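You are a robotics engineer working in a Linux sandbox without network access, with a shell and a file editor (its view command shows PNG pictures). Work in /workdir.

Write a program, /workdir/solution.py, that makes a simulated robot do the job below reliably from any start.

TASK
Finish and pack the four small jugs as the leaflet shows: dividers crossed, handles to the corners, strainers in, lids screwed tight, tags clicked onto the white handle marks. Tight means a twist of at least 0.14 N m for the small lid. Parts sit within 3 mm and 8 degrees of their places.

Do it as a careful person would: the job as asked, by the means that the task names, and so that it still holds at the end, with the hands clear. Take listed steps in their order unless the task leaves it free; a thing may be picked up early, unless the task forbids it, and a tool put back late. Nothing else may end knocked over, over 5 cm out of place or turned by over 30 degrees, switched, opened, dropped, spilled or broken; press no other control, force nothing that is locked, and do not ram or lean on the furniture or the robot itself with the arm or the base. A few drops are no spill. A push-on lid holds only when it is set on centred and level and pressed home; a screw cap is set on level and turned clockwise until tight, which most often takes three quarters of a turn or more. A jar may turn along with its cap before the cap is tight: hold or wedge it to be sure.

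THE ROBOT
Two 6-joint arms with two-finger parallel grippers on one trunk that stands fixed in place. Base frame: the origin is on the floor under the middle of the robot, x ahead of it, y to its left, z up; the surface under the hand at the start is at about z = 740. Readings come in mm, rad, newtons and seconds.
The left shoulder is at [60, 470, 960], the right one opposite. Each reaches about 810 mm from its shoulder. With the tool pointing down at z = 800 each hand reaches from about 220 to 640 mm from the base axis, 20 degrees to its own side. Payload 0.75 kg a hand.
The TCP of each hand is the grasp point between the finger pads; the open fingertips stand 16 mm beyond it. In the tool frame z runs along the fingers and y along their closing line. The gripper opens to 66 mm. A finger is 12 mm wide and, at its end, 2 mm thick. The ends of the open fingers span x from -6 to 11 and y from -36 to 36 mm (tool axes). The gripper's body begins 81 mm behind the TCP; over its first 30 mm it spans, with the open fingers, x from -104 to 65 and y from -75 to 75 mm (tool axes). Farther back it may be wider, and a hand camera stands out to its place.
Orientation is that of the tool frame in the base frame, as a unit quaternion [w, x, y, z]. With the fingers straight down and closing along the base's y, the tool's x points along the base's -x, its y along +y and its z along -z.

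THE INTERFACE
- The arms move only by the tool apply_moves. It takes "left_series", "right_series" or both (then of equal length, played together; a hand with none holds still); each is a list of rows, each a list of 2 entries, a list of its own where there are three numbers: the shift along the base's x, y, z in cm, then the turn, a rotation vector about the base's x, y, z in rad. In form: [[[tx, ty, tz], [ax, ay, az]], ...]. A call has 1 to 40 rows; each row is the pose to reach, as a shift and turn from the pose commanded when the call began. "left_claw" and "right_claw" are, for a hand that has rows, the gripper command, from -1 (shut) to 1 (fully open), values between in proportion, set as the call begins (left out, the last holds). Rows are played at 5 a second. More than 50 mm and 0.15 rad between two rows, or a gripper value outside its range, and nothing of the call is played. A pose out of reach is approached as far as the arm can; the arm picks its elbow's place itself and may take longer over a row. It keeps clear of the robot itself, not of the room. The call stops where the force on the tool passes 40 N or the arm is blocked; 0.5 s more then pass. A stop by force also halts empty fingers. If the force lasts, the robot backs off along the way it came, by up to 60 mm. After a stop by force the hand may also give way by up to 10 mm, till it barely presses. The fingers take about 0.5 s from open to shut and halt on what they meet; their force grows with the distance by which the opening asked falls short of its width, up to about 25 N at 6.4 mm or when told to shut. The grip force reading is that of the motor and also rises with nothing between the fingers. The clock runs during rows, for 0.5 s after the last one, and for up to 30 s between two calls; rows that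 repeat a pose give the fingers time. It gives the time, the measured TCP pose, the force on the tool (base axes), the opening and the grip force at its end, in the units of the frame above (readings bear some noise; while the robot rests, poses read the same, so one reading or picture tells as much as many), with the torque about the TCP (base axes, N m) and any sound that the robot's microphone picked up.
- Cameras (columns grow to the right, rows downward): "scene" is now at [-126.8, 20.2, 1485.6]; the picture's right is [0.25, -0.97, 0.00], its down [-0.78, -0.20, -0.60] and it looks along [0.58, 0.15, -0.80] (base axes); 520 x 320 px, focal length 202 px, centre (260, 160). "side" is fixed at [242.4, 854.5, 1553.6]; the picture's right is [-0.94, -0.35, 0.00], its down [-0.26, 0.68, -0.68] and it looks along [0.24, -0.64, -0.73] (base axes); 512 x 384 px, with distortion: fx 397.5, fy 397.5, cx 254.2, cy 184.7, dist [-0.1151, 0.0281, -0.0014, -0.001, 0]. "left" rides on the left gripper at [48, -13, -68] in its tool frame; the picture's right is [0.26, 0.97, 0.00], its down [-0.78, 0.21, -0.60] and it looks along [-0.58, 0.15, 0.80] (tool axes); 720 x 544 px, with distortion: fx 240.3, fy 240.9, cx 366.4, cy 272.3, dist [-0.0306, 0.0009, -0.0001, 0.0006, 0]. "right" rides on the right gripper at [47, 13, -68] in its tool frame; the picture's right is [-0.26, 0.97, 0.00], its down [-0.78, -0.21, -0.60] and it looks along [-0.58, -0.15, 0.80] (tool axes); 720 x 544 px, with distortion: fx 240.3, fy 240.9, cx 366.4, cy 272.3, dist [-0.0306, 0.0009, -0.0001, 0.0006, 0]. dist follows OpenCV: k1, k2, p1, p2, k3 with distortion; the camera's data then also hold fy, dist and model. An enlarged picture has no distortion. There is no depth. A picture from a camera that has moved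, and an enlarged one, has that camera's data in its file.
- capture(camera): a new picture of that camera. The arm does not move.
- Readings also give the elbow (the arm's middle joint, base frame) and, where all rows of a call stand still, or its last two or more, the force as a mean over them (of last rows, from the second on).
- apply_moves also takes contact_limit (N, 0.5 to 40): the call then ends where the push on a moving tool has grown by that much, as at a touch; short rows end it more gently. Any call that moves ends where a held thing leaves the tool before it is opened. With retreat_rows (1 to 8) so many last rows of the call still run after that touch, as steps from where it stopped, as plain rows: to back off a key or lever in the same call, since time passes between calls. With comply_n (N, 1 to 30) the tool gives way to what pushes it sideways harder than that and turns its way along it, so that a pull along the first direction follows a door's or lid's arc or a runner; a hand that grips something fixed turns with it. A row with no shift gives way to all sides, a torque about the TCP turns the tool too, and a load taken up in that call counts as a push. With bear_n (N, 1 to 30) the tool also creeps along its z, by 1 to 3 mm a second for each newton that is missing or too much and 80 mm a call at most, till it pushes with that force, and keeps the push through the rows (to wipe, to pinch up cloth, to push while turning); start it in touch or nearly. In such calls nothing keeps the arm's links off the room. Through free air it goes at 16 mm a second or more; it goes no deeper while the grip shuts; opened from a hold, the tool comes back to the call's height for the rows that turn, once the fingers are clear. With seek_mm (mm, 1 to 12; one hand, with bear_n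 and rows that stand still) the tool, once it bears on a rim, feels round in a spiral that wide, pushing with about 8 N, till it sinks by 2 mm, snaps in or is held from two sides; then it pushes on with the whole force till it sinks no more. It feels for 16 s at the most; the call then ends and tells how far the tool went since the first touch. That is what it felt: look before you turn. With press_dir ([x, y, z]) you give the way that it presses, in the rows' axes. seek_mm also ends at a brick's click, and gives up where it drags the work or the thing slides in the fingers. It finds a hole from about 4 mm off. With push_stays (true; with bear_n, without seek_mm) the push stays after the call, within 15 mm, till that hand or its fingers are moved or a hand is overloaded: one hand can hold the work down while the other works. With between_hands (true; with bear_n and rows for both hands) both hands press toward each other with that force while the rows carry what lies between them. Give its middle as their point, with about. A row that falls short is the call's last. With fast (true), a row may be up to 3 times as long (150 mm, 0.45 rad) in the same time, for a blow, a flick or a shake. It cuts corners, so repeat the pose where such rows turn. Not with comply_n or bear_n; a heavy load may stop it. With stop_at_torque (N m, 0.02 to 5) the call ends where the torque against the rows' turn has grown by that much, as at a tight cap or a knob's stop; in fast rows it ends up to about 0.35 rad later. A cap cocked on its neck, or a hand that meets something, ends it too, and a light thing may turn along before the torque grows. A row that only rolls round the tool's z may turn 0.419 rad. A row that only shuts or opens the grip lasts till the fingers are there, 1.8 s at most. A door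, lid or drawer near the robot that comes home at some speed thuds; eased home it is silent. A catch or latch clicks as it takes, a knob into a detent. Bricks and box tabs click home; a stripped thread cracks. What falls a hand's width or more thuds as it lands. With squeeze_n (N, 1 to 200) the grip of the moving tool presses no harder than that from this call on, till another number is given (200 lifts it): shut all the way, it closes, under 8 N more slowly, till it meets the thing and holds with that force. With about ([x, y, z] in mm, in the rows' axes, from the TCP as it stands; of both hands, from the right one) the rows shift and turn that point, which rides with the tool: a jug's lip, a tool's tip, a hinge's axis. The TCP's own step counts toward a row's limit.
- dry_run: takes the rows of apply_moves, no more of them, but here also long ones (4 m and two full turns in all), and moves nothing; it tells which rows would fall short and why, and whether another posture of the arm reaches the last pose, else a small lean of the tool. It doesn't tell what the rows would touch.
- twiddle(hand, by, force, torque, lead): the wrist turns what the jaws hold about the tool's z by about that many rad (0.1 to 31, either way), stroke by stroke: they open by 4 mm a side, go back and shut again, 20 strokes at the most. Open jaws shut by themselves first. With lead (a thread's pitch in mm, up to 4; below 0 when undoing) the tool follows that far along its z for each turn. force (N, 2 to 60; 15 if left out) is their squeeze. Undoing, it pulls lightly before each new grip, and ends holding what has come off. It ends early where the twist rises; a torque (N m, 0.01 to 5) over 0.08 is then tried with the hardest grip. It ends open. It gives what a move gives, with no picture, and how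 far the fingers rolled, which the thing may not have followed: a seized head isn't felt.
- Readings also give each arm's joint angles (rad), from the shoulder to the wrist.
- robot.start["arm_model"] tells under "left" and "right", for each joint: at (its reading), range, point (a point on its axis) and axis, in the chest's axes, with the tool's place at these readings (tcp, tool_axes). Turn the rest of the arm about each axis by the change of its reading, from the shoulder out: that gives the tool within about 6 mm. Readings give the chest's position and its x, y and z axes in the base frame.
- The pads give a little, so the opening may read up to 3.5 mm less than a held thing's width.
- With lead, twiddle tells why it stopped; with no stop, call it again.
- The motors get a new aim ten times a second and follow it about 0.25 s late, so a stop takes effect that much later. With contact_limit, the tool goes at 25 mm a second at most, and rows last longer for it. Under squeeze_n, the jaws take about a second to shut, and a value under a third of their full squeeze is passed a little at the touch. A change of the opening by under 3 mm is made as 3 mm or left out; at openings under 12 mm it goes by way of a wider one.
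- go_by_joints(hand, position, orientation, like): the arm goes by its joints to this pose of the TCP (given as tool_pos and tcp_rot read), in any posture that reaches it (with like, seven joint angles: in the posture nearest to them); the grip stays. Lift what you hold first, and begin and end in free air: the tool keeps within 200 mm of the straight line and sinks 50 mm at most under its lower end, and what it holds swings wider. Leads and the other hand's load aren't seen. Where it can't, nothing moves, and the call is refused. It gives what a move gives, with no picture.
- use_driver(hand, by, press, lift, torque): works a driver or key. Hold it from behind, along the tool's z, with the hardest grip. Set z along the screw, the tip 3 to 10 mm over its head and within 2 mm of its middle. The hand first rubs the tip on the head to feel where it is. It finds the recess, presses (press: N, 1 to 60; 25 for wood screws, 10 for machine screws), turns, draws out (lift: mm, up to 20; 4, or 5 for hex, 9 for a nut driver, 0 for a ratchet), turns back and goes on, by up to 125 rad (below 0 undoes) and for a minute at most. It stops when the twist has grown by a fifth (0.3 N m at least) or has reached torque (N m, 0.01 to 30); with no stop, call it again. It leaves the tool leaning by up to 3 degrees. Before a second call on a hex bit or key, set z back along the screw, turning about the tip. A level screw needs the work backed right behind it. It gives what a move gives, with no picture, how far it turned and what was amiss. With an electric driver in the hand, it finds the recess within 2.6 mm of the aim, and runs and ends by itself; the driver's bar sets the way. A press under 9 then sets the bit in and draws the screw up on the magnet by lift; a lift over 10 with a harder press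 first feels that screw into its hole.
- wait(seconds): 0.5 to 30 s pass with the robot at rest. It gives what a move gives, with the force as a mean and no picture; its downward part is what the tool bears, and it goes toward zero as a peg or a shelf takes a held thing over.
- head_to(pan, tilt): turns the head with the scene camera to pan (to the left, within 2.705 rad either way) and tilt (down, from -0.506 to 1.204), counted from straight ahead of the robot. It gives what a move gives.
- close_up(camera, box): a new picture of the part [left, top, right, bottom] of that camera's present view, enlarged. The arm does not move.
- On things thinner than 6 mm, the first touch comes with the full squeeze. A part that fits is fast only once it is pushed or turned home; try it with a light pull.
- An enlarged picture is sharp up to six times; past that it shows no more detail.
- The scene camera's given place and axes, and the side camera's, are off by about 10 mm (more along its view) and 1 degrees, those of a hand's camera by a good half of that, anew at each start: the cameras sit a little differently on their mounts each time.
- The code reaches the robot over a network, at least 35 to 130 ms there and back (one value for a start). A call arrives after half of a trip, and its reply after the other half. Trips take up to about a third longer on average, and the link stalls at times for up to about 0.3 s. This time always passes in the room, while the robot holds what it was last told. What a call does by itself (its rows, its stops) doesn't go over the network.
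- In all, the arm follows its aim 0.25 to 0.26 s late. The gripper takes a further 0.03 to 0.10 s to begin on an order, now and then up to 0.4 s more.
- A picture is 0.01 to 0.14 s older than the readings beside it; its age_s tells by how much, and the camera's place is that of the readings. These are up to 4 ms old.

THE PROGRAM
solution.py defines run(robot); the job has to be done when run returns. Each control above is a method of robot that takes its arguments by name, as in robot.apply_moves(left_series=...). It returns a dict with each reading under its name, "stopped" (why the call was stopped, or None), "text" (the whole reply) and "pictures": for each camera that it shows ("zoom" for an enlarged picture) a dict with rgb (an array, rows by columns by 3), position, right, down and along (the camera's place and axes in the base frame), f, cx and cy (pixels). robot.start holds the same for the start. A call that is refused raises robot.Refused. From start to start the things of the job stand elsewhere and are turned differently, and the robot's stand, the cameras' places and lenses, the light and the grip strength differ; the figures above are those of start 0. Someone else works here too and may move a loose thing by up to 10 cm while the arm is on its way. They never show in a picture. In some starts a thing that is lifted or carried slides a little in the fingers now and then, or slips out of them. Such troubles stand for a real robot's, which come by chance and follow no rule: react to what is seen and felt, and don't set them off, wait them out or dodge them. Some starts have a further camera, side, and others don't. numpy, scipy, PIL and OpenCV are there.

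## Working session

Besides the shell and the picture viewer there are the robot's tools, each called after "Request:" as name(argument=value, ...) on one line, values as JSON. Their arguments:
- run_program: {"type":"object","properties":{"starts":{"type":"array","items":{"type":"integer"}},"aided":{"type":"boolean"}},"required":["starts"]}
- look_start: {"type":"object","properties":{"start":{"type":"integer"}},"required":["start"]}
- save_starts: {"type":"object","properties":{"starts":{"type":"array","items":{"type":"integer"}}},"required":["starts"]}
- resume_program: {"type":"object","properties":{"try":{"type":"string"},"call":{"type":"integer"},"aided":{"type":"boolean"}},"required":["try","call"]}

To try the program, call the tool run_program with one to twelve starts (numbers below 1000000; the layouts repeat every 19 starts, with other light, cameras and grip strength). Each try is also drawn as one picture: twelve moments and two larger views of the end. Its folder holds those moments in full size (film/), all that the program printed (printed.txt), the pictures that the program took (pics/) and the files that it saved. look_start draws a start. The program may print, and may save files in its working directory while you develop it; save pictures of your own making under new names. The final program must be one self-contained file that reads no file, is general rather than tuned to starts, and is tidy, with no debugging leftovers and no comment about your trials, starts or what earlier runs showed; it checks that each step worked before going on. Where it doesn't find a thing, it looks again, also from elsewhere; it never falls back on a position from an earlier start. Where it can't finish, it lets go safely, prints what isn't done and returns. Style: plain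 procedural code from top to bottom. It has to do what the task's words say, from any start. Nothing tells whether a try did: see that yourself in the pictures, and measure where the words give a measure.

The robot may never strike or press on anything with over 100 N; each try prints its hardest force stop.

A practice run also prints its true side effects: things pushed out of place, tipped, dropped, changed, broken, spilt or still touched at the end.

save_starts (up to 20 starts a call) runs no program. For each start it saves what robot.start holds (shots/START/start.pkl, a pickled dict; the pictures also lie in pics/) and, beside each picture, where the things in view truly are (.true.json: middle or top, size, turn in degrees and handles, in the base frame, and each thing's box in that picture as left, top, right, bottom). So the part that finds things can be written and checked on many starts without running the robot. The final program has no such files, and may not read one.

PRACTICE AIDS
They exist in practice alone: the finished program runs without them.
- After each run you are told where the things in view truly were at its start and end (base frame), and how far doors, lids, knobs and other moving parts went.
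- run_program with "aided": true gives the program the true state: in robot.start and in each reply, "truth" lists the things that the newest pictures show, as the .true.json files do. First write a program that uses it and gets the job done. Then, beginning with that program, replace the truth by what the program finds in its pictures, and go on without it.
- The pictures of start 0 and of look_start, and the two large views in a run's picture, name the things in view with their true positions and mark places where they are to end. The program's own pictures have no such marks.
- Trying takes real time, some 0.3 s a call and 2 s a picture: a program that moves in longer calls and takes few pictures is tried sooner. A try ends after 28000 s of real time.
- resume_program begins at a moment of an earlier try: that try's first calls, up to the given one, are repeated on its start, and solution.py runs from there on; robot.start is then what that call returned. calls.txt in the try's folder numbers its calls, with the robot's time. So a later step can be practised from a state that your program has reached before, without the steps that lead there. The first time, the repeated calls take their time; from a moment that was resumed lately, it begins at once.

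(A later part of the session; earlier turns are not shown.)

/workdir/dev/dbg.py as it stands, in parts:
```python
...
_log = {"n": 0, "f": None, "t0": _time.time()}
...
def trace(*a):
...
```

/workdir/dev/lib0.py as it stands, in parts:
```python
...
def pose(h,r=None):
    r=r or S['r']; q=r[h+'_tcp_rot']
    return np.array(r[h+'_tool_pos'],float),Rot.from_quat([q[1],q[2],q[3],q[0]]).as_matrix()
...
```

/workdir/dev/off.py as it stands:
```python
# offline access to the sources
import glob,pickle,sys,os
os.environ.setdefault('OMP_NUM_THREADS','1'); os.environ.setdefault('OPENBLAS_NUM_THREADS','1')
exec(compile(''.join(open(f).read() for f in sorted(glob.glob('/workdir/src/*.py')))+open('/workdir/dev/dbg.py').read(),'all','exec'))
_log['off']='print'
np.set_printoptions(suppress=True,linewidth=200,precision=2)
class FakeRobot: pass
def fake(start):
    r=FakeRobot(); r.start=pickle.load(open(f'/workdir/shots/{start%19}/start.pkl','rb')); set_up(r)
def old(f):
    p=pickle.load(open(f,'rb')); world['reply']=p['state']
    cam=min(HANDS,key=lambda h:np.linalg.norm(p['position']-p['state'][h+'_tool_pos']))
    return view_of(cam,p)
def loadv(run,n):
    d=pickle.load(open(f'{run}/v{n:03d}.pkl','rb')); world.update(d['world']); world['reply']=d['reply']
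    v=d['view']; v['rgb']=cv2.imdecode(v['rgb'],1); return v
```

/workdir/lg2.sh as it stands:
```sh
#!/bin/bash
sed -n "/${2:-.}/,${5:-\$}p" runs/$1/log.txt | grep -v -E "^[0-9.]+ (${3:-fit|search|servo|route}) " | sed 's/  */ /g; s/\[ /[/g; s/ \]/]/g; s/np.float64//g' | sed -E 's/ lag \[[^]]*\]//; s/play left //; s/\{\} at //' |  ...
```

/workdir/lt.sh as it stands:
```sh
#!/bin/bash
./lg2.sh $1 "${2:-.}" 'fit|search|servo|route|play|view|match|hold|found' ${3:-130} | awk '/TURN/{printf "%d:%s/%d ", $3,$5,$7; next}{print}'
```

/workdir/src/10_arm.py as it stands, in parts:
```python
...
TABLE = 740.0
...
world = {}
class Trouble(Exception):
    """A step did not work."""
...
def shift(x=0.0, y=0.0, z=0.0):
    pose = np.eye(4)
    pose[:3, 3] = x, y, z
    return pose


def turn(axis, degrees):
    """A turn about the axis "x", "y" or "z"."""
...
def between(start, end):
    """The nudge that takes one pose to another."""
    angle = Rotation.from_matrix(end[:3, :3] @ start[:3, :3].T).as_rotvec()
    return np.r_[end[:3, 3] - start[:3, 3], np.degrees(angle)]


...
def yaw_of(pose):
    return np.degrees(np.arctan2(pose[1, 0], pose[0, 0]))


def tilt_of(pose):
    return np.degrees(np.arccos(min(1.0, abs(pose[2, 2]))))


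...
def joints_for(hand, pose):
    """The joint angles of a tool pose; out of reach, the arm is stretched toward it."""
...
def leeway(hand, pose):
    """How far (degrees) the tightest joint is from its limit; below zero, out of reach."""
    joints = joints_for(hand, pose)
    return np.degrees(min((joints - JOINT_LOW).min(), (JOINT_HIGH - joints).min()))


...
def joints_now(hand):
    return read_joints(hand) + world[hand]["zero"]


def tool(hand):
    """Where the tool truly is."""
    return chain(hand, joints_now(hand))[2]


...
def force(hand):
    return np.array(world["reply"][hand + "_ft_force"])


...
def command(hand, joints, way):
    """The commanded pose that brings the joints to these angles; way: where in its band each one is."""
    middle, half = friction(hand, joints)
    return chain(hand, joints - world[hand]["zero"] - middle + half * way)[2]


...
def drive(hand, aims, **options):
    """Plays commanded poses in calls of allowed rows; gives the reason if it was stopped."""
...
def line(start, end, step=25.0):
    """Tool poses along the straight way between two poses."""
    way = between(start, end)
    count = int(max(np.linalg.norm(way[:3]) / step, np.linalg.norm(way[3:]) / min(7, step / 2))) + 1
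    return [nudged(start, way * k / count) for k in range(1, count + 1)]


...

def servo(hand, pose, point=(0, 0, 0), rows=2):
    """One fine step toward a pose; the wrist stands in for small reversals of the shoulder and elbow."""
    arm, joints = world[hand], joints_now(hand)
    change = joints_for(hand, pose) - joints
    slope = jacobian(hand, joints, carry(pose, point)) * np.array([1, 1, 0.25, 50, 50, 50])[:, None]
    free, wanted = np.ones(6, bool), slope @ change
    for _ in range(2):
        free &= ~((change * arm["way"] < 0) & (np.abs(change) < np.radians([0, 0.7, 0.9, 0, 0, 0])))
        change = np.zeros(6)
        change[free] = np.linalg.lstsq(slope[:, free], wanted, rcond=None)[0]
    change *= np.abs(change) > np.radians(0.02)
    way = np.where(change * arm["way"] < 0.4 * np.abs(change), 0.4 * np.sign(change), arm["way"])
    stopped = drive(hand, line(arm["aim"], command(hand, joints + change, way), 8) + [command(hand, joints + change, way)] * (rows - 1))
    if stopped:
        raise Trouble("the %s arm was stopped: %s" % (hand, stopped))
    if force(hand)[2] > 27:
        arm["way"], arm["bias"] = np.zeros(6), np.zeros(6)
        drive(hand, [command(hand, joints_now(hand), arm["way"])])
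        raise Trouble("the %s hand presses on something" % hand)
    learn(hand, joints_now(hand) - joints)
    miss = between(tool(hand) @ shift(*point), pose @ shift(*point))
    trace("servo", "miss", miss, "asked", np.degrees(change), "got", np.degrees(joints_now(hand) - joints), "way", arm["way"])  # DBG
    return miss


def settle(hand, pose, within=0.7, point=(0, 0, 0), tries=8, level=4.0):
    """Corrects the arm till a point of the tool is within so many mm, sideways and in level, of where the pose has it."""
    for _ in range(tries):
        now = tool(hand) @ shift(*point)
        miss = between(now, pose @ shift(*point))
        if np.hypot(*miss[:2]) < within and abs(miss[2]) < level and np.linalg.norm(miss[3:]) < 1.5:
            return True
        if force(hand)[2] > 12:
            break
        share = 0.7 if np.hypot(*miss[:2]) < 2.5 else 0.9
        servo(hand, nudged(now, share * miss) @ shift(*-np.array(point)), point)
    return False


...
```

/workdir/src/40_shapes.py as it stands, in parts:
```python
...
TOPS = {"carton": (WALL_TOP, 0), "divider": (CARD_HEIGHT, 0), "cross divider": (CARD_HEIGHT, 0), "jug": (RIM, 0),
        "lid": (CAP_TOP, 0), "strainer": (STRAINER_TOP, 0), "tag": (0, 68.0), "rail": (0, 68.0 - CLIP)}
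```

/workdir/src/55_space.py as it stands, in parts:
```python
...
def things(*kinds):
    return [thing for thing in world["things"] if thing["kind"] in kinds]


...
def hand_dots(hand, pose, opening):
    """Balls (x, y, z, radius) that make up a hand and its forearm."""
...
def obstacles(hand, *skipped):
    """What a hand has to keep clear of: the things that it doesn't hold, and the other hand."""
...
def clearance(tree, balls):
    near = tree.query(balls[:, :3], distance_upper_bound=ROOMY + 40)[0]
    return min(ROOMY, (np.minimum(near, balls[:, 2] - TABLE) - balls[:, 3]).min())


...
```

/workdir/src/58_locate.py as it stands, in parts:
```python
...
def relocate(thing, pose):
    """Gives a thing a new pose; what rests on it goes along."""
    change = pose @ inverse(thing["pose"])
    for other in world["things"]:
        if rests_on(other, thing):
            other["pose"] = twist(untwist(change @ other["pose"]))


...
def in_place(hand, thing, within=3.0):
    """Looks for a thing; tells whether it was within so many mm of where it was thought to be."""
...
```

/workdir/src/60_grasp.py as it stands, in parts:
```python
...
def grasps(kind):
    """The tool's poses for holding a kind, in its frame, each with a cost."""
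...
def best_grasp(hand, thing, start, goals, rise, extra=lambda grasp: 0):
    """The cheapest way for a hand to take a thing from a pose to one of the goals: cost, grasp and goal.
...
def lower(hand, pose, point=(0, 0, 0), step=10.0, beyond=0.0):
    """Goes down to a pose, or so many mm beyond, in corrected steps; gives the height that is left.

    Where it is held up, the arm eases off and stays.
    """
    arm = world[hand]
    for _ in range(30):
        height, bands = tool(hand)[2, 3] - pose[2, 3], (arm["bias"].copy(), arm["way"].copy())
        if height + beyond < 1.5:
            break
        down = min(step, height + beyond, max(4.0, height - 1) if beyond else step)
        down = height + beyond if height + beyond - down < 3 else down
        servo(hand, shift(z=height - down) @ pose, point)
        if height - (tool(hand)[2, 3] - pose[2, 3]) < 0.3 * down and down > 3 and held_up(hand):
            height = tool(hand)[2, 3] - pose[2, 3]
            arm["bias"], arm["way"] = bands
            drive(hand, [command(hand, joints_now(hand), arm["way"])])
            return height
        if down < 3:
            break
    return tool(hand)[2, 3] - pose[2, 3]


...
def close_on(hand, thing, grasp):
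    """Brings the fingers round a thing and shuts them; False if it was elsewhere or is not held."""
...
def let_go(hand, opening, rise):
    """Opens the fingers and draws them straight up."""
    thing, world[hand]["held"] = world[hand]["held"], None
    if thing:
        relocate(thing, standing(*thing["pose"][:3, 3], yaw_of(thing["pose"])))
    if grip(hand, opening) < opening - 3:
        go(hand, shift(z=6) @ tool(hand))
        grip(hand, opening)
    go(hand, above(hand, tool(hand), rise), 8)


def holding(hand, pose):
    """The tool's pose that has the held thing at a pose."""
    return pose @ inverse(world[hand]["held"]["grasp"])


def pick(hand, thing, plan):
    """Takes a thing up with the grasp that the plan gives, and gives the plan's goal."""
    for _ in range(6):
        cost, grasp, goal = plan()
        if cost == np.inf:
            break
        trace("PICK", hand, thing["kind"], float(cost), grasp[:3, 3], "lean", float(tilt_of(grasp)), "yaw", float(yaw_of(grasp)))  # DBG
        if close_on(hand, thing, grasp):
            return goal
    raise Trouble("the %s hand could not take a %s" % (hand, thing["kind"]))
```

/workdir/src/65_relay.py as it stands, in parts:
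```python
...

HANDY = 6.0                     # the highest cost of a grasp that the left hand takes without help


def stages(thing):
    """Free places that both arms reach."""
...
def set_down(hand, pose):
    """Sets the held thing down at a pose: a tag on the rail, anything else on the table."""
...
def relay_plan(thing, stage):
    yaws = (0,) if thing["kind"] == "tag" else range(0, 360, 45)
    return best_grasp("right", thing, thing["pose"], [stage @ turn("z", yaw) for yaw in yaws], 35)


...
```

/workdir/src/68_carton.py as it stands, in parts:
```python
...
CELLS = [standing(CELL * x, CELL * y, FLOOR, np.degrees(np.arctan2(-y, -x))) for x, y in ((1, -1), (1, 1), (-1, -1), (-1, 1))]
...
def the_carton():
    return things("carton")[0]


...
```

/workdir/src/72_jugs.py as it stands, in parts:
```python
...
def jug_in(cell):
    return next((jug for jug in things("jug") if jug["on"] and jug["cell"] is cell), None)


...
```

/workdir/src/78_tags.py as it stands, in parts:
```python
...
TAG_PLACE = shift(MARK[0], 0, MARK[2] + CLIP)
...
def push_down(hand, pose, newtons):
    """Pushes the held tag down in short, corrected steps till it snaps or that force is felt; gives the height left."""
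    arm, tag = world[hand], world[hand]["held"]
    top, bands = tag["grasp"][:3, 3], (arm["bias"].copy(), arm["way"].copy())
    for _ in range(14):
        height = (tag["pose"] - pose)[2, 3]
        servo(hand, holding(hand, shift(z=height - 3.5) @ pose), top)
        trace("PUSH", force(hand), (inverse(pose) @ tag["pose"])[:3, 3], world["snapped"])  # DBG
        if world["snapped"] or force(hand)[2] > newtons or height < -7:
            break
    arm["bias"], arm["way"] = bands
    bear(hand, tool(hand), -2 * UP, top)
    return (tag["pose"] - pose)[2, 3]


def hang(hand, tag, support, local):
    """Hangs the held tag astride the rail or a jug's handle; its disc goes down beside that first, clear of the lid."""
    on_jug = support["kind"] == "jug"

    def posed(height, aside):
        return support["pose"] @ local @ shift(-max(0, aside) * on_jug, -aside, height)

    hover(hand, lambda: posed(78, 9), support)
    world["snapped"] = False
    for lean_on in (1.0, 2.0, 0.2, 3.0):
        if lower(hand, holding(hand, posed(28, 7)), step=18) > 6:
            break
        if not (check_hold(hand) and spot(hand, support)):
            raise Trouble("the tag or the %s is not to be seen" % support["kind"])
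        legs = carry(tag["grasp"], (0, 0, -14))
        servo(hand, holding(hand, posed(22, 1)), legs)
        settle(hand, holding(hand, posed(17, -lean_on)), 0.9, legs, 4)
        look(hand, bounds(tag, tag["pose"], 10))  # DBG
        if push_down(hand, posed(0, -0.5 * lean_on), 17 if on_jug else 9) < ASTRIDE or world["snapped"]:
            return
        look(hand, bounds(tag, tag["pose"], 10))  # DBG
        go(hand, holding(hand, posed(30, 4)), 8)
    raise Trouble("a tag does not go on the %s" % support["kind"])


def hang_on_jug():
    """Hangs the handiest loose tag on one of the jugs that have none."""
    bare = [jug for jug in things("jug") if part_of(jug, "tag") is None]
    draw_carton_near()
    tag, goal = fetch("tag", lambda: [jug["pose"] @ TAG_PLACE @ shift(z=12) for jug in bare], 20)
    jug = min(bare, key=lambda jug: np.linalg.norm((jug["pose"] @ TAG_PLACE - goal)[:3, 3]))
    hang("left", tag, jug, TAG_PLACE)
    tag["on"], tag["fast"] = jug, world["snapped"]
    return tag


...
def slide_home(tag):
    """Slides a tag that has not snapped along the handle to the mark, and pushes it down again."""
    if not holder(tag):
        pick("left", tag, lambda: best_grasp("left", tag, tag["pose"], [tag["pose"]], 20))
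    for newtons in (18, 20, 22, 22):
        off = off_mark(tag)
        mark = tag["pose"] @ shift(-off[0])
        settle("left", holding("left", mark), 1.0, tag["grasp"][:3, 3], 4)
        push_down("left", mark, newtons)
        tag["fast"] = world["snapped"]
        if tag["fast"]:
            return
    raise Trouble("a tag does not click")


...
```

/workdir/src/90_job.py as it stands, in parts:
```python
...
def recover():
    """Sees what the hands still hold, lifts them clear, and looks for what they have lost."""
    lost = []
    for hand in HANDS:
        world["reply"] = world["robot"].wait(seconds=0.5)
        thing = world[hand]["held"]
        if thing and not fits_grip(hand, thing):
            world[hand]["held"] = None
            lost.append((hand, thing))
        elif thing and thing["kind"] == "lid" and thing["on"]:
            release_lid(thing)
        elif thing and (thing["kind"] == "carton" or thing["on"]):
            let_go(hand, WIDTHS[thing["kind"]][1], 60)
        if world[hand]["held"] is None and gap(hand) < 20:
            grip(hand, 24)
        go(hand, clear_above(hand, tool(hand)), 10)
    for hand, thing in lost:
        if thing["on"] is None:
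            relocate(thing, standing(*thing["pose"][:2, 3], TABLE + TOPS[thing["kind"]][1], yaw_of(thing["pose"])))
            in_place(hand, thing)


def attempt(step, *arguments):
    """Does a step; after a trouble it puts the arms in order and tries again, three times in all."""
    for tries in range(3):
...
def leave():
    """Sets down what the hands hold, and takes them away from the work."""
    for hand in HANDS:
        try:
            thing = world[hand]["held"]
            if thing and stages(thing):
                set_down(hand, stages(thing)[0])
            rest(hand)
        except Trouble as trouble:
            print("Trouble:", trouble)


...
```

```bash
cd /workdir && ./lt.sh 040_start0 'STEP 17' 170 | sed 's/^[0-9]*\.[0-9] //; s/PUSH //' | awk '/^\[/{printf "%s; ", $0; next}{print}' | sed 's/ False//g' | cut -c1-700
```

```text
STEP 17 tag 1 real 0 cpu 0
PLAN tag [460. -16. 808.] 7.75
PICK left tag 7.75 [-0.02 0. 7.48] lean 16.00 yaw 180.00
AT tag [-3.33 3.68 -4.37 0.66 0.68 -0.05]
AT tag [0.07 -0.44 0.3 0.06 -0.02 -0.42]
[0.8 -1.5 3.3] [0.56 0.7 13.11]; [-1.7 -1.2 4.1] [1.13 0.42 11.44]; [1. -0.3 8.8] [1.16 -0.16 10.38]; [-0.4 -1.4 11.4] [1.37 -0.06 9.05]; [-0.1 -1.2 3.1] [-0.64 -0.57 5.03]; [0.3 -1.4 11.2] [-1.12 0.18 1.54]; [-1.3 0.3 15.1] [0.46 0.68 1.37]; [-3.9 1.5 22.2] [0.26 0.78 0.32] True; MARK [-0.83 0.66 0.77] 0.51 [2.19 -0.46 -0.22 -0.28 -0.08 1.33]
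RESULT [-0.75 0.39 0.39] 0.94 jug [0.32 0.2 -0.01 0. 0. -2.43] TRUE (array([0.13372434, 1.65291045, 0.4]), -1.0, 0, 0)
checkpoint s18 call 781
STEP 18 tag 2 real 44 cpu 6
PLAN tag [458. -70. 808.] 8.82
PICK left tag 8.82 [-3.45 0. 6.99] lean 32.00 yaw 180.00
AT tag [0.63 0.78 -2.75 -0.13 0.09 0.18]
[4.4 -7.7 0.6] [0.27 -0.09 16.58]; [4.3 -9.7 0.8] [0.46 -0.05 16.15]; [1.8 -2. -0.9] [1.22 0.57 15.29]; [2.8 -6. -0.3] [1.18 0.54 15.35]; [3.7 -6.5 0.] [0.98 0.32 15.23]; [2.4 -3.9 -0.8] [0.77 0.31 15.23]; [1.1 -0.9 -1.1] [0.28 0.17 15.39]; [0.8 -0.3 -1.5] [0.02 0.12 15.46]; [1.8 -3.6 -1.] [-0.14 0.17 15.69]; [3.2 -5.9 -0.2] [-0.36 -0.14 15.92]; [3.3 -4.7 0.8] [-0.34 0. 15.87]; [4.3 -7.6 -0.4] [-0.19 0.14 15.16]; [4.4 -7.2 -0.1] [-0.13 0.34 15.11]; [2.6 -2.5 -2.3] [-0.27 0.46 15.04]; [6.2 -9.7 -1.] [-0.15 0.69 17.58]; [6. -9.7 -0.7] [1.56 0.59 16.17]; [4.7 -4.9 -1.9] [1.55 0.65 16.24]; [6.8 -10.6 -0.5] [1.29 0.42 15.93]; [3.1 -4.3 -1.6] [0.33 0.38 16.61]; [5.4 -9.7 0.2] [-0.37 0.13 15.55]; [
[6. -9.6 -0.4] [0.03 0.3 14.9]; [6.2 -10.4 -1.2] [-0.06 0.06 14.29]; [5.3 -8.7 -1.6] [0.33 0.79 13.31]; [5.1 -9.2 -0.5] [0.37 0.01 12.89]; [5.9 -10.4 -1.6] [0.54 0.13 13.]; [5.8 -8.7 -1.3] [0.66 0.38 13.22]; [6. -10.6 -1.5] [0.53 0.65 13.18]; [4.3 -7.2 -2.4] [0.47 0.77 13.48]; [0.8 1.3 -3.] [0.18 0.86 13.73]; [2.7 -4.3 -0.5] [-0.91 0.25 13.82]; [2.2 -4.7 -0.7] [-0.95 0.21 13.97]; [5.4 -7.8 -0.2] [-0.99 -0.14 14.12]; [1.6 -0.8 -4.2] [-0.53 0.61 14.38]; [0.2 -0.5 -2.4] [-0.45 0.56 14.47]; [6.8 -10.6 -0.8] [-0.03 1.06 13.26]; [4.4 -7. -1.9] [0.49 1.11 11.92]; [5.7 -9.5 -0.8] [0.43 -0.33 11.35]; [5. -6.1 -2.4] [0.65 0.23 11.67]; [2.8 -4.1 -3.2] [0.87 0.55 12.]; [1.3 -1.7 -2.3] [0.78 0.44 13.22];
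RESULT [-0.29 0.03 0.38] 0.66 jug [1.6 6.37 0.25 0. 0. -5.61] TRUE (array([0.04774629, 1.38844599, 0.4]), -3.0, 0, 0)
checkpoint s19 call 975
STEP 19 tag 3 real 235 cpu 19
PLAN tag [458. -124. 808.] inf
PICK right tag 6.64 [-5.06 0. 6.41] lean 8.00 yaw -0.00
AT tag [0.9 0.47 1.04 0.06 -0.26 0.16]
TROUBLE a tag does not go on the rail
PLAN tag [454.18 -17.61 886.69] inf
TROUBLE the left hand could not take a tag
PLAN tag [453.42 -18.46 888.76] inf
TROUBLE the left hand could not take a tag
STOPPED Traceback (most recent call last):
 File "solution.py", line 2227, in run
 attempt(*step); world['step']=k+1; checkpoint('s%02d'%(k+1))
 ~~~~~~~^^^^^^^
 File "solution.py", line 2096, in attempt
 raise Trouble("three tries have failed")
<run_path>.Trouble: three tries have failed

END real 281 cpu 28
```

```bash
cd /workdir && ./lg2.sh 040_start0 'STEP 18' 'search|fit|view' 190 | sed -n '22,44p'; echo ......; ./lg2.sh 040_start0 'STEP 19' 'search|fit' 190 | sed -n '2,42p'
```

```text
1094.2 servo miss [-0.15 1.45 -4.75 0.03 -0.42 0.12] asked [0.03 0. -0.93 0.22 0.81 -0.32] got [0.02 -0.09 -1.61 0.09 1.35 -0.67] way [1. 1. -1. 1. 1. -1.]
1095.4 3 [455.07 -65.69 821.69] F [7.6, -8.3, -0.6] M [0.15, 0.06, -0.07] gap 33.80 0.00 
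1095.4 servo miss [-0.19 -1.88 3.6 -0.41 -0.25 0.09] asked [-0. 0. 1.95 -0.18 -2.13 0.96] got [0.09 0.06 2.41 -0.16 -2.26 1.17] way [-0.02 0.95 1. -1. -1. 1.]
1096.4 2 [456.54 -66.99 822.38] F [0.5, 0.1, 1.2] M [0.2, 0.05, -0.08] gap 33.80 0.00 
1096.4 servo miss [-1.66 -0.58 -5.01 -0.01 0.33 0.16] asked [-0.12 0.31 0.38 -0.35 -1.12 0.4] got [-0.02 0.01 -0.01 -0.04 -0.6 0.37] way [-1. 1. 1. -1. -1. 1.]
1097.3 2 [456.64 -67.14 822.42] F [-6.1, 7.1, 2.7] M [0.17, 0.07, -0.09] gap 33.80 0.10 
1098.3 2 [456.87 -67.29 821.21] F [-7.5, 6.6, 2.2] M [0.22, 0.05, -0.13] gap 33.80 0.10 
1099.2 2 [457.55 -68.32 819.66] F [-0.1, 1.1, 3.4] M [0.17, 0.1, -0.13] gap 33.80 0.00 
1100.2 2 [455.52 -66.78 814.62] F [-5.2, 5.6, 1.3] M [-0.03, -0.18, 0.0] gap 33.80 0.00 
1100.2 servo miss [-0.63 -0.78 2.75 0.13 -0.09 -0.18] asked [-0.1 0. 0.3 -0. 0.31 -0.55] got [0.01 0.03 0.82 -0.32 -0.25 -0.27] way [-1. 0.97 1. -1. -1. -1.]
1100.2 AT tag [0.63 0.78 -2.75 -0.13 0.09 0.18]
1101.7 4 {'left_claw': (-1.0)} at [455.57 -66.08 814.43] F [-7.4, 7.2, 2.4] M [-0.04, -0.19, 0.08] gap 20.50 24.80 
1103.3 5 [456.49 -67.37 855.1] F [1.2, -0.4, -4.1] M [-0.14, -0.1, 0.06] gap 18.40 25.00 
1103.3 route left 23 21.00 [1.5236352889456122, 16.98069785277273]
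1108.8 24 [385.77 90.19 999.99] F [7.7, -12.0, 1.4] M [0.16, 0.09, 0.08] gap 18.20 25.10 
1108.8 hold tag pose [387.67 91.83 997.06] 37.10 tilt 3.13 found 0.83
1108.8 match jug [430.24 138.15 746.75] 39.03 0.17 by [-0.03 -0.6 0.21 -0.12 -0.11 -1.24] found 0.69 0.72
1111.3 5 [386.28 91.03 984.7] F [-2.8, 5.1, 0.0] M [-0.07, -0.13, -0.11] gap 18.20 25.50 
1111.3 servo miss [0.66 2.93 -2.7 0.5 0.34 0.35] asked [1.42 1.03 0.68 -3.12 -0.57 -0.68] got [1.16 0.93 0.32 -3.07 -0.73 -0.68] way [1. 1. 1. -1. -1. -1.]
1112.6 4 [387.29 94.39 967.59] F [-3.5, 4.2, -0.2] M [-0.18, 0.01, -0.09] gap 18.20 25.40 
1112.6 servo miss [-0.34 -0.43 -0.9 -0.14 -0.22 -0.31] asked [0.26 0.51 2.62 -0.08 -2.14 -1.33] got [0.37 0.71 2.08 -0.22 -1.56 -1.2] way [1. 1. 1. -1. -1. -1.]
1114.0 4 [386.88 94.9 947.95] F [1.9, -4.2, 1.8] M [0.17, 0.07, 0.04] gap 18.60 25.30 
1114.0 servo miss [0.07 -0.94 1.71 -0.04 -0.28 -0.06] asked [-0.11 0.42 2.76 0.18 -3.05 -1.54] got [0.01 0.43 3.02 -0.03 -3.18 -1.5] way [-1. 1. 1. 1. -1. -1.]
......
1262.3 PLAN tag [458. -124. 808.] inf
1262.3 route left 20 21.00 [22.178032516615957, 30.0]
1270.4 21 [263.54 519.48 1085.55] F [-2.4, -2.1, -4.4] M [0.13, -0.16, 0.03] gap 33.80 0.10 
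1270.4 PICK right tag 6.64 [-5.06 0. 6.41] lean 8.00 yaw -0.00
1270.4 route right 18 21.00 [30.0, 30.0]
1274.8 play right 19 {'right_claw': 0.030303030303030276} at [455.92 -115.53 881.63] F [-9.3, -10.7, -1.3] M [0.13, -0.06, -0.03] gap 34.00 0.00 
1274.8 view 207 right
1274.8 match tag [454.45 -124.72 807.86] -90.72 0.01 by [-3.55 -0.72 -0.14 0. -0.01 -0.72] found 0.69 0.69
1276.4 play right 4 [451.09 -123.25 839.28] F [3.9, 4.6, 1.2] M [-0.07, 0.18, 0.01] gap 34.00 0.00 
1276.4 view 208 right
1276.4 match tag [454.69 -124.7 808.04] -88.96 0.01 by [0.24 0.02 0.18 -0.01 -0. 1.76] found 0.80 0.80
1277.8 play right 3 [456.02 -119.84 835.43] F [-9.0, -9.0, 0.2] M [0.18, -0.09, -0.02] gap 34.00 0.10 
1277.8 servo miss [-1.42 0.2 -2.02 0.05 0.1 0.47] asked [0.1 1.23 -1.18 -0.22 -0.49 -1.06] got [0. 1.3 -1.71 -0.28 -0.03 -0.71] way [1. 1. -1. -1. -1. -1.]
1278.7 play right 2 [456.41 -119.54 833.62] F [-4.7, -4.0, 1.5] M [-0.08, 0.17, -0.06] gap 34.00 0.10 
1278.7 servo miss [-1.39 -0.16 -1.71 0.02 0.05 0.19] asked [0.06 0.36 0. 0.06 -0.07 -0.25] got [-0.01 0.24 -0.1 0.01 -0.15 -0.13] way [1. 1. -0.72 0.87 -1. -1.]
1279.7 play right 2 [456.08 -119.79 833.46] F [-5.7, -6.4, 0.7] M [0.08, -0.15, 0.02] gap 34.00 0.10 
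1279.7 servo miss [-0.94 0.18 -2.09 0.13 -0.1 -0.09] asked [0.05 0. 0. 0.12 0.25 -0.21] got [0.01 0.04 -0.04 0. 0.15 -0.34] way [1. 0.96 -0.61 1. 1. -1.]
1280.6 play right 2 [455.71 -119.34 833.54] F [-5.5, -4.6, 0.3] M [0.09, -0.15, 0.05] gap 34.00 0.00 
1280.6 servo miss [-0.67 -0.34 -2.21 0.09 -0.05 -0.1] asked [0.05 0. 0. 0.11 0.17 0.02] got [0.06 -0.01 -0. -0. 0. -0.04] way [0.82 0.96 -0.6 1. 1. 1.]
1281.8 play right 3 [451.68 -118.8 821.32] F [-4.4, -3.6, 0.4] M [0.04, -0.18, 0.05] gap 34.00 0.20 
1281.8 servo miss [2.92 -0.84 2.21 0.05 -0.4 -0.06] asked [0.04 0.41 1.21 0.02 -1.74 0.3] got [0.23 0.49 1.51 0.28 -1.8 0.35] way [1. 1. 1. 1. -1. 1.]
1282.9 play right 3 [453.62 -119.09 816.14] F [-2.3, -2.6, 2.3] M [-0.06, 0.15, -0.05] gap 34.00 0.10 
1282.9 servo miss [0.97 -0.55 -1.7 -0.12 -0.25 0.03] asked [-0.19 0.66 0.12 -0.29 -1.09 0.07] got [-0.17 0.52 0.03 -0.01 -0.78 -0.] way [-1. 1. 1. -1. -1. 1.]
1283.9 play right 2 [455.49 -119.17 815.48] F [1.0, 0.6, 2.6] M [-0.06, 0.19, -0.01] gap 34.00 0.00 
1283.9 servo miss [-0.9 -0.47 -1.04 -0.06 0.26 -0.16] asked [-0. 0.14 0.08 -0.28 -0.31 0.08] got [0.01 0.08 -0.01 -0.43 -0.4 0.01] way [-1. 1. 1. -1. -1. 1.]
1283.9 AT tag [0.9 0.47 1.04 0.06 -0.26 0.16]
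1285.5 play right 4 {'right_claw': (-1.0)} at [455.47 -119.41 815.12] F [-2.7, -1.4, 4.4] M [0.12, 0.03, -0.05] gap 20.50 25.10 
1287.0 play right 5 [455.42 -119.01 850.35] F [-0.8, -0.9, -5.5] M [0.14, -0.03, 0.07] gap 18.20 24.90 
1287.0 route right 32 21.00 [0.9287698775370008, 27.69994172148192]
1292.9 play right 26 [447.42 -31.98 908.66] F [-10.2, -11.8, -2.3] M [-0.03, 0.14, 0.01] gap 17.90 25.30 
1294.9 play right 7 [463.17 -21.3 891.31] F [-9.4, -10.7, -0.5] M [-0.13, 0.14, 0.0] gap 17.90 25.20 
1294.9 view 209 right
1294.9 hold tag pose [463.05 -17.15 883.2] 85.72 tilt 3.36 found 0.79
1294.9 view 210 right
1294.9 match rail [456.46 -96.2 805.67] -90.56 0.01 by [0.46 -0.2 0.17 0.01 0. 0.44] found 0.93 0.93
1296.6 play right 4 [462.22 -15.87 880.81] F [-9.3, -11.3, 1.6] M [0.05, -0.14, -0.01] gap 17.90 25.20 
1296.6 servo miss [3.13 3.7 -7.5 -0.93 0.98 -0.08] asked [0.27 12.04 -20.31 0.53 11.82 -2.75] got [0.28 8.54 -14.94 0.42 8.61 -3.05] way [1. 1. -1. 1. 1. -1.]
1298.0 play right 4 [460.59 -14.73 863.42] F [-7.4, -8.9, 2.4] M [0.08, -0.24, -0.02] gap 17.90 25.10 
1298.0 servo miss [4.76 2.56 -0.61 -0.37 0.33 0.1] asked [-0. 4.47 -5.37 0.1 2.24 0.24] got [0.16 0.68 1.96 0.07 -1.81 0.23] way [1. 1. 1. 1. -1. 1.]
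1299.3 play right 4 [468. -10.52 884.98] F [-22.6, -25.3, 11.3] M [0.08, -0.16, -0.03] gap 17.90 24.90 
1299.3 servo miss [-2.65 -1.65 -40.57 -2.83 2.48 0.09] asked [-0.17 5.5 -7.33 0. 2.34 -0.11] got [-0.28 -0.74 -2.5 0.11 -0.01 -0.28] way [-1. -1. -1. -0.13 -1. -1.]
```

```bash
cd /workdir && ./lg2.sh 040_start0 'STEP 18' 'search|fit|view|2 |3 |4 ' 170 | grep -E "servo|PUSH" | sed -n '10,30p'; ./lt.sh 040_start0 'STEP 18' 170 | grep -B7 -m1 "MARK"; sed -n '/STEP 18/,$p' runs/040_start0/log.txt | grep -m1 -A3 "PUSH" | cut -c1-330
```

```text
1100.2 servo miss [-0.63 -0.78 2.75 0.13 -0.09 -0.18] asked [-0.1 0. 0.3 -0. 0.31 -0.55] got [0.01 0.03 0.82 -0.32 -0.25 -0.27] way [-1. 0.97 1. -1. -1. -1.]
1111.3 servo miss [0.66 2.93 -2.7 0.5 0.34 0.35] asked [1.42 1.03 0.68 -3.12 -0.57 -0.68] got [1.16 0.93 0.32 -3.07 -0.73 -0.68] way [1. 1. 1. -1. -1. -1.]
1112.6 servo miss [-0.34 -0.43 -0.9 -0.14 -0.22 -0.31] asked [0.26 0.51 2.62 -0.08 -2.14 -1.33] got [0.37 0.71 2.08 -0.22 -1.56 -1.2] way [1. 1. 1. -1. -1. -1.]
1114.0 servo miss [0.07 -0.94 1.71 -0.04 -0.28 -0.06] asked [-0.11 0.42 2.76 0.18 -3.05 -1.54] got [0.01 0.43 3.02 -0.03 -3.18 -1.5] way [-1. 1. 1. 1. -1. -1.]
1116.0 servo miss [0.47 -0.29 -0.18 0.09 0.06 -0.44] asked [0.11 -3.19 6.74 1.78 -5.69 0.47] got [0.09 -3.21 6.74 1.73 -5.53 0.03] way [0.64 -1. 1. 1. -1. 1.]
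1117.0 servo miss [0.31 1.03 -0.26 0.2 0.08 0.32] asked [0.07 -0.1 0.89 0.1 -0.8 -0.06] got [-0.02 -0.23 1.04 0.12 -1.12 0.02] way [1. -1. 1. 0.8 -1. -1.]
1117.9 servo miss [0.15 0.95 -0.7 0.19 0.11 0.17] asked [0.09 0. 0.25 0.02 -0.11 -0.08] got [0.01 -0.03 0.18 0.04 -0.18 -0.06] way [1. -0.96 1. 0.62 -1. -1.]
1118.9 servo miss [0.29 0.63 -1.09 0.24 0.19 -0.18] asked [0.08 0. 0.16 -0. -0. -0.04] got [-0. -0.02 0.01 0.02 0.11 -0.34] way [1. -0.93 1. 0.45 -1. -1.]
1119.8 servo miss [0.06 0.73 -1.25 0.18 0.25 -0.05] asked [0.08 0. 0.17 -0. -0.12 0.19] got [-0.02 -0. -0. 0.1 0. -0.02] way [1. -0.93 1. -0.58 -1. 1.]
1120.9 servo miss [-0.27 -0.09 -1.39 0.29 0.21 0.42] asked [0.15 0. 0.55 -0.1 -0.69 0.15] got [0.15 -0.08 0.53 0.02 -0.68 0.35] way [1. -0.83 1. -1. -1. 1.]
1120.9 PUSH [4.4 -7.7 0.6] [0.27 -0.09 16.58] False
1121.8 servo miss [-0.39 -0.25 -3.07 0.34 0.17 0.47] asked [0.13 0. 0. -0.45 -0.09 0.] got [0.04 -0.03 0.11 -0.04 -0.14 0.04] way [1. -0.79 0.68 -1. -1. 0.28]
1121.8 PUSH [4.3 -9.7 0.8] [0.46 -0.05 16.15] False
1122.8 servo miss [-0.6 -1.21 -2.64 0.56 -0.24 0.05] asked [0.09 0. 0. -0.4 -0.08 -0.06] got [0.25 0.01 -0.02 -0.49 0.03 -0.02] way [1. -0.81 0.74 -1. -1. -1.]
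1122.8 PUSH [1.8 -2. -0.9] [1.22 0.57 15.29] False
1123.8 servo miss [-0.59 -1.15 -3.56 0.6 -0.24 0.05] asked [-0.13 0. 0. 0. -0.12 0.] got [0. -0.02 0.01 -0.01 -0.02 -0.01] way [-1. -0.79 0.71 -0.89 -1. -0.84]
1123.8 PUSH [2.8 -6. -0.3] [1.18 0.54 15.35] False
1124.7 servo miss [-0.57 -0.86 -3.38 0.67 -0.25 0.09] asked [-0.12 0. 0. 0. -0.1 0.] got [-0. 0. 0. -0.04 -0.08 0.01] way [-1. -0.79 0.71 -0.49 -1. -0.94]
1124.7 PUSH [3.7 -6.5 0.] [0.98 0.32 15.23] False
1125.7 servo miss [-0.41 -0.72 -3.5 0.68 -0.25 0.1] asked [-0.12 0. 0. 0.04 -0.03 0.] got [-0.02 0. -0. -0.01 0. -0.01] way [-1. -0.79 0.72 0.85 -1. -0.81]
1125.7 PUSH [2.4 -3.9 -0.8] [0.77 0.31 15.23] False
1251.3 PUSH [3.4 -5. 2.7] [0.48 0.36 6.46] False
1252.2 PUSH [1.4 -2.8 2.8] [0.21 0.47 3.66] False
1253.3 PUSH [0.8 -2. 3.2] [0.26 0.38 1.66] False
1254.2 PUSH [-1.1 0.2 7.7] [0.44 -0.38 1.43] False
1255.2 PUSH [-1.4 -0.7 11.] [0.18 -1.09 0.91] False
1256.1 PUSH [-1.3 0.8 12.5] [-0.09 -0.93 0.83] False
1257.1 PUSH [-1.3 2. 12.6] [-0.35 -0.25 -0.21] True
1258.5 MARK [-0.41 -0.16 0.32] 0.02 [0.77 0.2 -0.08 -0.16 -0.24 0.26]
1120.9 PUSH [ 4.4 -7.7  0.6] [ 0.27 -0.09 16.58] False
1121.8 play left 2 {} at [388.23 105.62 937.17] lag [-1.22 -2.56 -5.82  1.23 -0.51 -0.54] F [4.3, -9.7, 0.8] M [0.11, 0.06, 0.07] gap 18.90 24.60 
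1121.8 servo miss [-0.39 -0.25 -3.07  0.34  0.17  0.47] asked [ 0.13  0.    0.   -0.45 -0.09  0.  ] got [ 0.04 -0.03  0.11 -0.04 -0.14  0.04] way [ 1.   -0.79  0.68 -1.   -1.    0.28]
1121.8 PUSH [ 4.3 -9.7  0.8] [ 0.46 -0.05 16.15] False
```

```bash
cd /workdir && python - <<'EOF'
def sub(p,a,b,n=1):
    s=open(p).read(); assert s.count(a)>=1,(p,a); open(p,'w').write(s.replace(a,b))
sub('src/10_arm.py','''def servo(hand, pose, point=(0, 0, 0), rows=2):
    """One fine step toward a pose; the wrist stands in for small reversals of the shoulder and elbow."""
    arm, joints = world[hand], joints_now(hand)
    change = joints_for(hand, pose) - joints
''','''def servo(hand, pose, point=(0, 0, 0), level=5.0):
    """One fine step toward a pose.

    The wrist stands in for small reversals of the shoulder and elbow, if the level is then off by no more than so many mm.
    """
    arm, joints = world[hand], joints_now(hand)
    change = exact = joints_for(hand, pose) - joints
''')
sub('src/10_arm.py','''    change *= np.abs(change) > np.radians(0.02)
''','''    if abs(slope[2] @ (change - exact)) > 0.25 * level:
        change = exact
    change *= np.abs(change) > np.radians(0.02)
''')
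sub('src/10_arm.py','''    stopped = drive(hand, line(arm["aim"], command(hand, joints + change, way), 8) + [command(hand, joints + change, way)] * (rows - 1))
    if stopped:
        raise Trouble("the %s arm was stopped: %s" % (hand, stopped))
    if force(hand)[2] > 27:
''','''    aim = command(hand, joints + change, way)
    stopped = drive(hand, line(arm["aim"], aim, 8) + [aim])
    if stopped:
        raise Trouble("the %s arm was stopped: %s" % (hand, stopped))
    if np.linalg.norm(force(hand)) > 32:
''')
sub('src/10_arm.py','''shift(*-np.array(point)), point)
    return False''','''shift(*-np.array(point)), point, 0.9 * level)
    return False''')
sub('src/10_arm.py','''    return miss


def settle''','''

def settle''')
sub('src/10_arm.py','''    miss = between(tool(hand) @ shift(*point), pose @ shift(*point))
    trace("servo"''','''    miss = between(tool(hand) @ shift(*point), pose @ shift(*point))  # DBG
    trace("servo"''')
sub('src/60_grasp.py','''servo(hand, shift(z=height - down) @ pose, point)''','''servo(hand, shift(z=height - down) @ pose, point, max(2.0, 0.4 * down))''')
sub('src/60_grasp.py','''        if close_on(hand, thing, grasp):
            return goal''','''        if close_on(hand, thing, grasp):
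            thing["from"] = thing["pose"] if thing["pose"][2, 3] < TABLE + TOPS[thing["kind"]][1] + 12 else thing["from"]
            return goal''')
sub('src/78_tags.py','''servo(hand, holding(hand, shift(z=height - 3.5) @ pose), top)''','''servo(hand, holding(hand, shift(z=height - (4.0 if force(hand)[2] < 8 else 2.8)) @ pose), top, 1.5)''')
sub('src/78_tags.py','for _ in range(14):','for _ in range(16):')
sub('src/78_tags.py','posed(78, 9)','posed(TAG_RISE, 9)')
sub('src/78_tags.py','17 if on_jug else 9','20 if on_jug else 9')
sub('src/78_tags.py','(18, 20, 22, 22)','(21, 22, 23, 23)')
sub('src/78_tags.py','for jug in bare], 20)','for jug in bare], TAG_RISE - 12)')
sub('src/65_relay.py','''HANDY = 6.0                     # the highest cost of a grasp that the left hand takes without help
''','''HANDY = 6.0                     # the highest cost of a grasp that the left hand takes without help
TAG_RISE = 68.0                 # from so high above its place, a tag's disc passes over the rail or a handle
''')
sub('src/65_relay.py','''    yaws = (0,) if thing["kind"] == "tag" else range(0, 360, 45)
    return best_grasp("right", thing, thing["pose"], [stage @ turn("z", yaw) for yaw in yaws], 35)''','''    yaws, rise = ((0,), TAG_RISE + 20) if thing["kind"] == "tag" else (range(0, 360, 45), 35)
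    return best_grasp("right", thing, thing["pose"], [stage @ turn("z", yaw) for yaw in yaws], rise)''')
sub('src/90_job.py','''            if thing and stages(thing):
                set_down(hand, stages(thing)[0])
''','''            if thing:
                set_down(hand, thing["from"])
''')
sub('src/90_job.py','''            in_place(hand, thing)
''','''            in_place(hand, thing)
    thing = world["right"]["held"]
    if thing and "divider" not in thing["kind"]:
        set_down("right", thing["from"])
''')
EOF
grep -n "servo(" src/*.py | grep -v "^src/10"; cat > dev/t2.py <<'EOF'
exec(open('dev/off.py').read()); _log['off']=True
import time
d=pickle.load(open('runs/040_start0/cp_s19.pkl','rb')); world.update(d['world']); world['reply']=d['reply']
jugs=[jug_in(min(CELLS,key=lambda c:np.abs(c-j['cell']).sum())) for j in []]
for j in things('jug'): j['cell']=min(CELLS,key=lambda c:np.abs(c-j['cell']).sum())
loose=[t for t in things('tag') if t['on'] is None]
def info(h,b,start):
    if b[0]==np.inf: return 'inf'
    return '%.1f lean %d gx %.0f lee %.0f %.0f'%(b[0],tilt_of(b[1]),b[1][0,2]*100,leeway(h,start@b[1]),leeway(h,shift(z=56)@b[2]@b[1]))
for t in loose:
    for st in stages(t):
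        print(t['pose'][:2,3],st[:2,3],round(yaw_of(st)),'R',info('right',relay_plan(t,st),t['pose']),'| L',[info('left',best_grasp('left',t,st,[jug_in(c)['pose']@TAG_PLACE@shift(z=12)],TAG_RISE-12),st) for c in CELLS[:2]])
print([np.linalg.norm(jug_in(c)['pose'][:2,3]-(60,470)) for c in CELLS])
EOF
python dev/t2.py
```

```text
src/60_grasp.py:117:        servo(hand, shift(z=height - down) @ pose, point, max(2.0, 0.4 * down))
src/60_grasp.py:162:        servo(hand, shift(z=sunk + 10) @ thing["pose"] @ grasp)
src/68_carton.py:76:    servo("left", holding("left", place_of(thing) @ shift(1, 0, 10)), foot)
src/70_dividers.py:45:        servo("left", holding("left", posed(1.5, rim - 12, 2)), foot)
src/70_dividers.py:46:        servo("left", holding("left", posed(1.5, rim - 14, 0)), foot)
src/78_tags.py:15:        servo(hand, holding(hand, shift(z=height - (4.0 if force(hand)[2] < 8 else 2.8)) @ pose), top, 1.5)
src/78_tags.py:39:        servo(hand, holding(hand, posed(22, 1)), legs)
[ 458. -124.] [457.41 -15.01] -91 R 6.2 lean 15 gx -28 lee 29 19 | L ['inf', 'inf']
[ 458. -124.] [457.41 -15.01] 89 R 6.8 lean 15 gx 28 lee 13 18 | L ['inf', '7.6 lean 15 gx -28 lee 7 22']
[ 458. -124.] [457.54  -8.01] -91 R 6.4 lean 15 gx -28 lee 29 17 | L ['inf', 'inf']
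[ 458. -124.] [457.54  -8.01] 89 R 7.0 lean 15 gx 28 lee 13 16 | L ['inf', '7.4 lean 15 gx -28 lee 9 22']
[ 458. -180.] [457.41 -15.01] -91 R 6.5 lean 15 gx -28 lee 34 19 | L ['inf', 'inf']
[ 458. -180.] [457.41 -15.01] 89 R 6.5 lean 15 gx 28 lee 21 19 | L ['inf', '7.6 lean 15 gx -28 lee 7 22']
[ 458. -180.] [457.54  -8.01] -91 R 6.7 lean 15 gx -28 lee 34 17 | L ['inf', 'inf']
[ 458. -180.] [457.54  -8.01] 89 R 6.8 lean 15 gx 28 lee 21 17 | L ['inf', '7.4 lean 15 gx -28 lee 9 22']
[np.float64(581.9633449472985), np.float64(528.2334981343996), np.float64(492.8747843358573), np.float64(433.4270822261018)]
```

```bash
cd /workdir && cat > dev/t2.py <<'EOF'
exec(open('dev/off.py').read()); _log['off']=True
d=pickle.load(open('runs/040_start0/cp_s19.pkl','rb')); world.update(d['world']); world['reply']=d['reply']
for j in things('jug'): j['cell']=min(CELLS,key=lambda c:np.abs(c-j['cell']).sum())
loose=[t for t in things('tag') if t['on'] is None]; t=loose[0]; st=stages(t)[1]; j=jug_in(CELLS[0]); c=the_carton()
l=[x for x in things('lid') if x['on'] is None][0]; l['on']=j; l['pose']=j['pose']@shift(z=160)
for k in range(5):
    goal=j['pose']@TAG_PLACE@shift(z=12); tree=obstacles('left',t)
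    print(round(np.linalg.norm(j['pose'][:2,3]-(60,470))), best_grasp('left',t,st,[goal],TAG_RISE-12)[0])
    for g,cost in grasps('tag'):
        if leeway('left',st@g)>0 and leeway('left',goal@g)>0:
            print('   lean %d yaw %d gx %.2f'%(round(tilt_of(g)),yaw_of(g),g[0,2]),'lee st %.0f %.0f goal %.0f %.0f'%(leeway('left',st@g),leeway('left',shift(z=35)@st@g),leeway('left',goal@g),leeway('left',shift(z=56)@goal@g)),'room',[round(clearance(tree,hand_dots('left',shift(z=z)@goal@g,28)),1) for z in (-12,0,25)], [round(clearance(tree,hand_dots('left',shift(z=z)@goal@g,18.5)),1) for z in (-12,)])
    relocate(c,shift(-8.2,5.7)@c['pose'])
EOF
python dev/t2.py
```

```text
582 inf
   lean 24 yaw 0 gx -0.41 lee st 12 15 goal 21 8 room [np.float64(6.2), np.float64(8.4), np.float64(12.4)] [np.float64(2.3)]
   lean 32 yaw 0 gx -0.53 lee st 16 19 goal 29 27 room [np.float64(2.2), np.float64(8.1), np.float64(12.5)] [np.float64(1.4)]
572 inf
   lean 16 yaw 0 gx -0.28 lee st 7 8 goal 7 -16 room [np.float64(7.0), np.float64(8.7), np.float64(12.4)] [np.float64(2.3)]
   lean 24 yaw 0 gx -0.41 lee st 12 15 goal 26 16 room [np.float64(6.2), np.float64(8.4), np.float64(12.4)] [np.float64(2.3)]
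   lean 32 yaw 0 gx -0.53 lee st 16 19 goal 32 32 room [np.float64(2.2), np.float64(8.1), np.float64(12.5)] [np.float64(1.4)]
562 inf
   lean 16 yaw 0 gx -0.28 lee st 7 8 goal 15 -5 room [np.float64(7.0), np.float64(8.7), np.float64(12.4)] [np.float64(2.3)]
   lean 24 yaw 0 gx -0.41 lee st 12 15 goal 28 22 room [np.float64(6.2), np.float64(8.4), np.float64(12.4)] [np.float64(2.3)]
   lean 32 yaw 0 gx -0.53 lee st 16 19 goal 33 36 room [np.float64(2.2), np.float64(8.1), np.float64(12.5)] [np.float64(1.4)]
552 6.712204847917318
   lean 16 yaw 0 gx -0.28 lee st 7 8 goal 21 7 room [np.float64(7.0), np.float64(8.7), np.float64(12.4)] [np.float64(2.3)]
   lean 24 yaw 0 gx -0.41 lee st 12 15 goal 31 27 room [np.float64(6.2), np.float64(8.4), np.float64(12.4)] [np.float64(2.3)]
   lean 32 yaw 0 gx -0.53 lee st 16 19 goal 31 38 room [np.float64(2.2), np.float64(8.1), np.float64(12.5)] [np.float64(1.4)]
542 6.1709537971581785
   lean 16 yaw 0 gx -0.28 lee st 7 8 goal 26 15 room [np.float64(7.0), np.float64(8.7), np.float64(12.4)] [np.float64(2.3)]
   lean 24 yaw 0 gx -0.41 lee st 12 15 goal 33 31 room [np.float64(6.2), np.float64(8.4), np.float64(12.4)] [np.float64(2.3)]
   lean 32 yaw 0 gx -0.53 lee st 16 19 goal 30 39 room [np.float64(2.2), np.float64(8.1), np.float64(12.5)] [np.float64(1.4)]
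```

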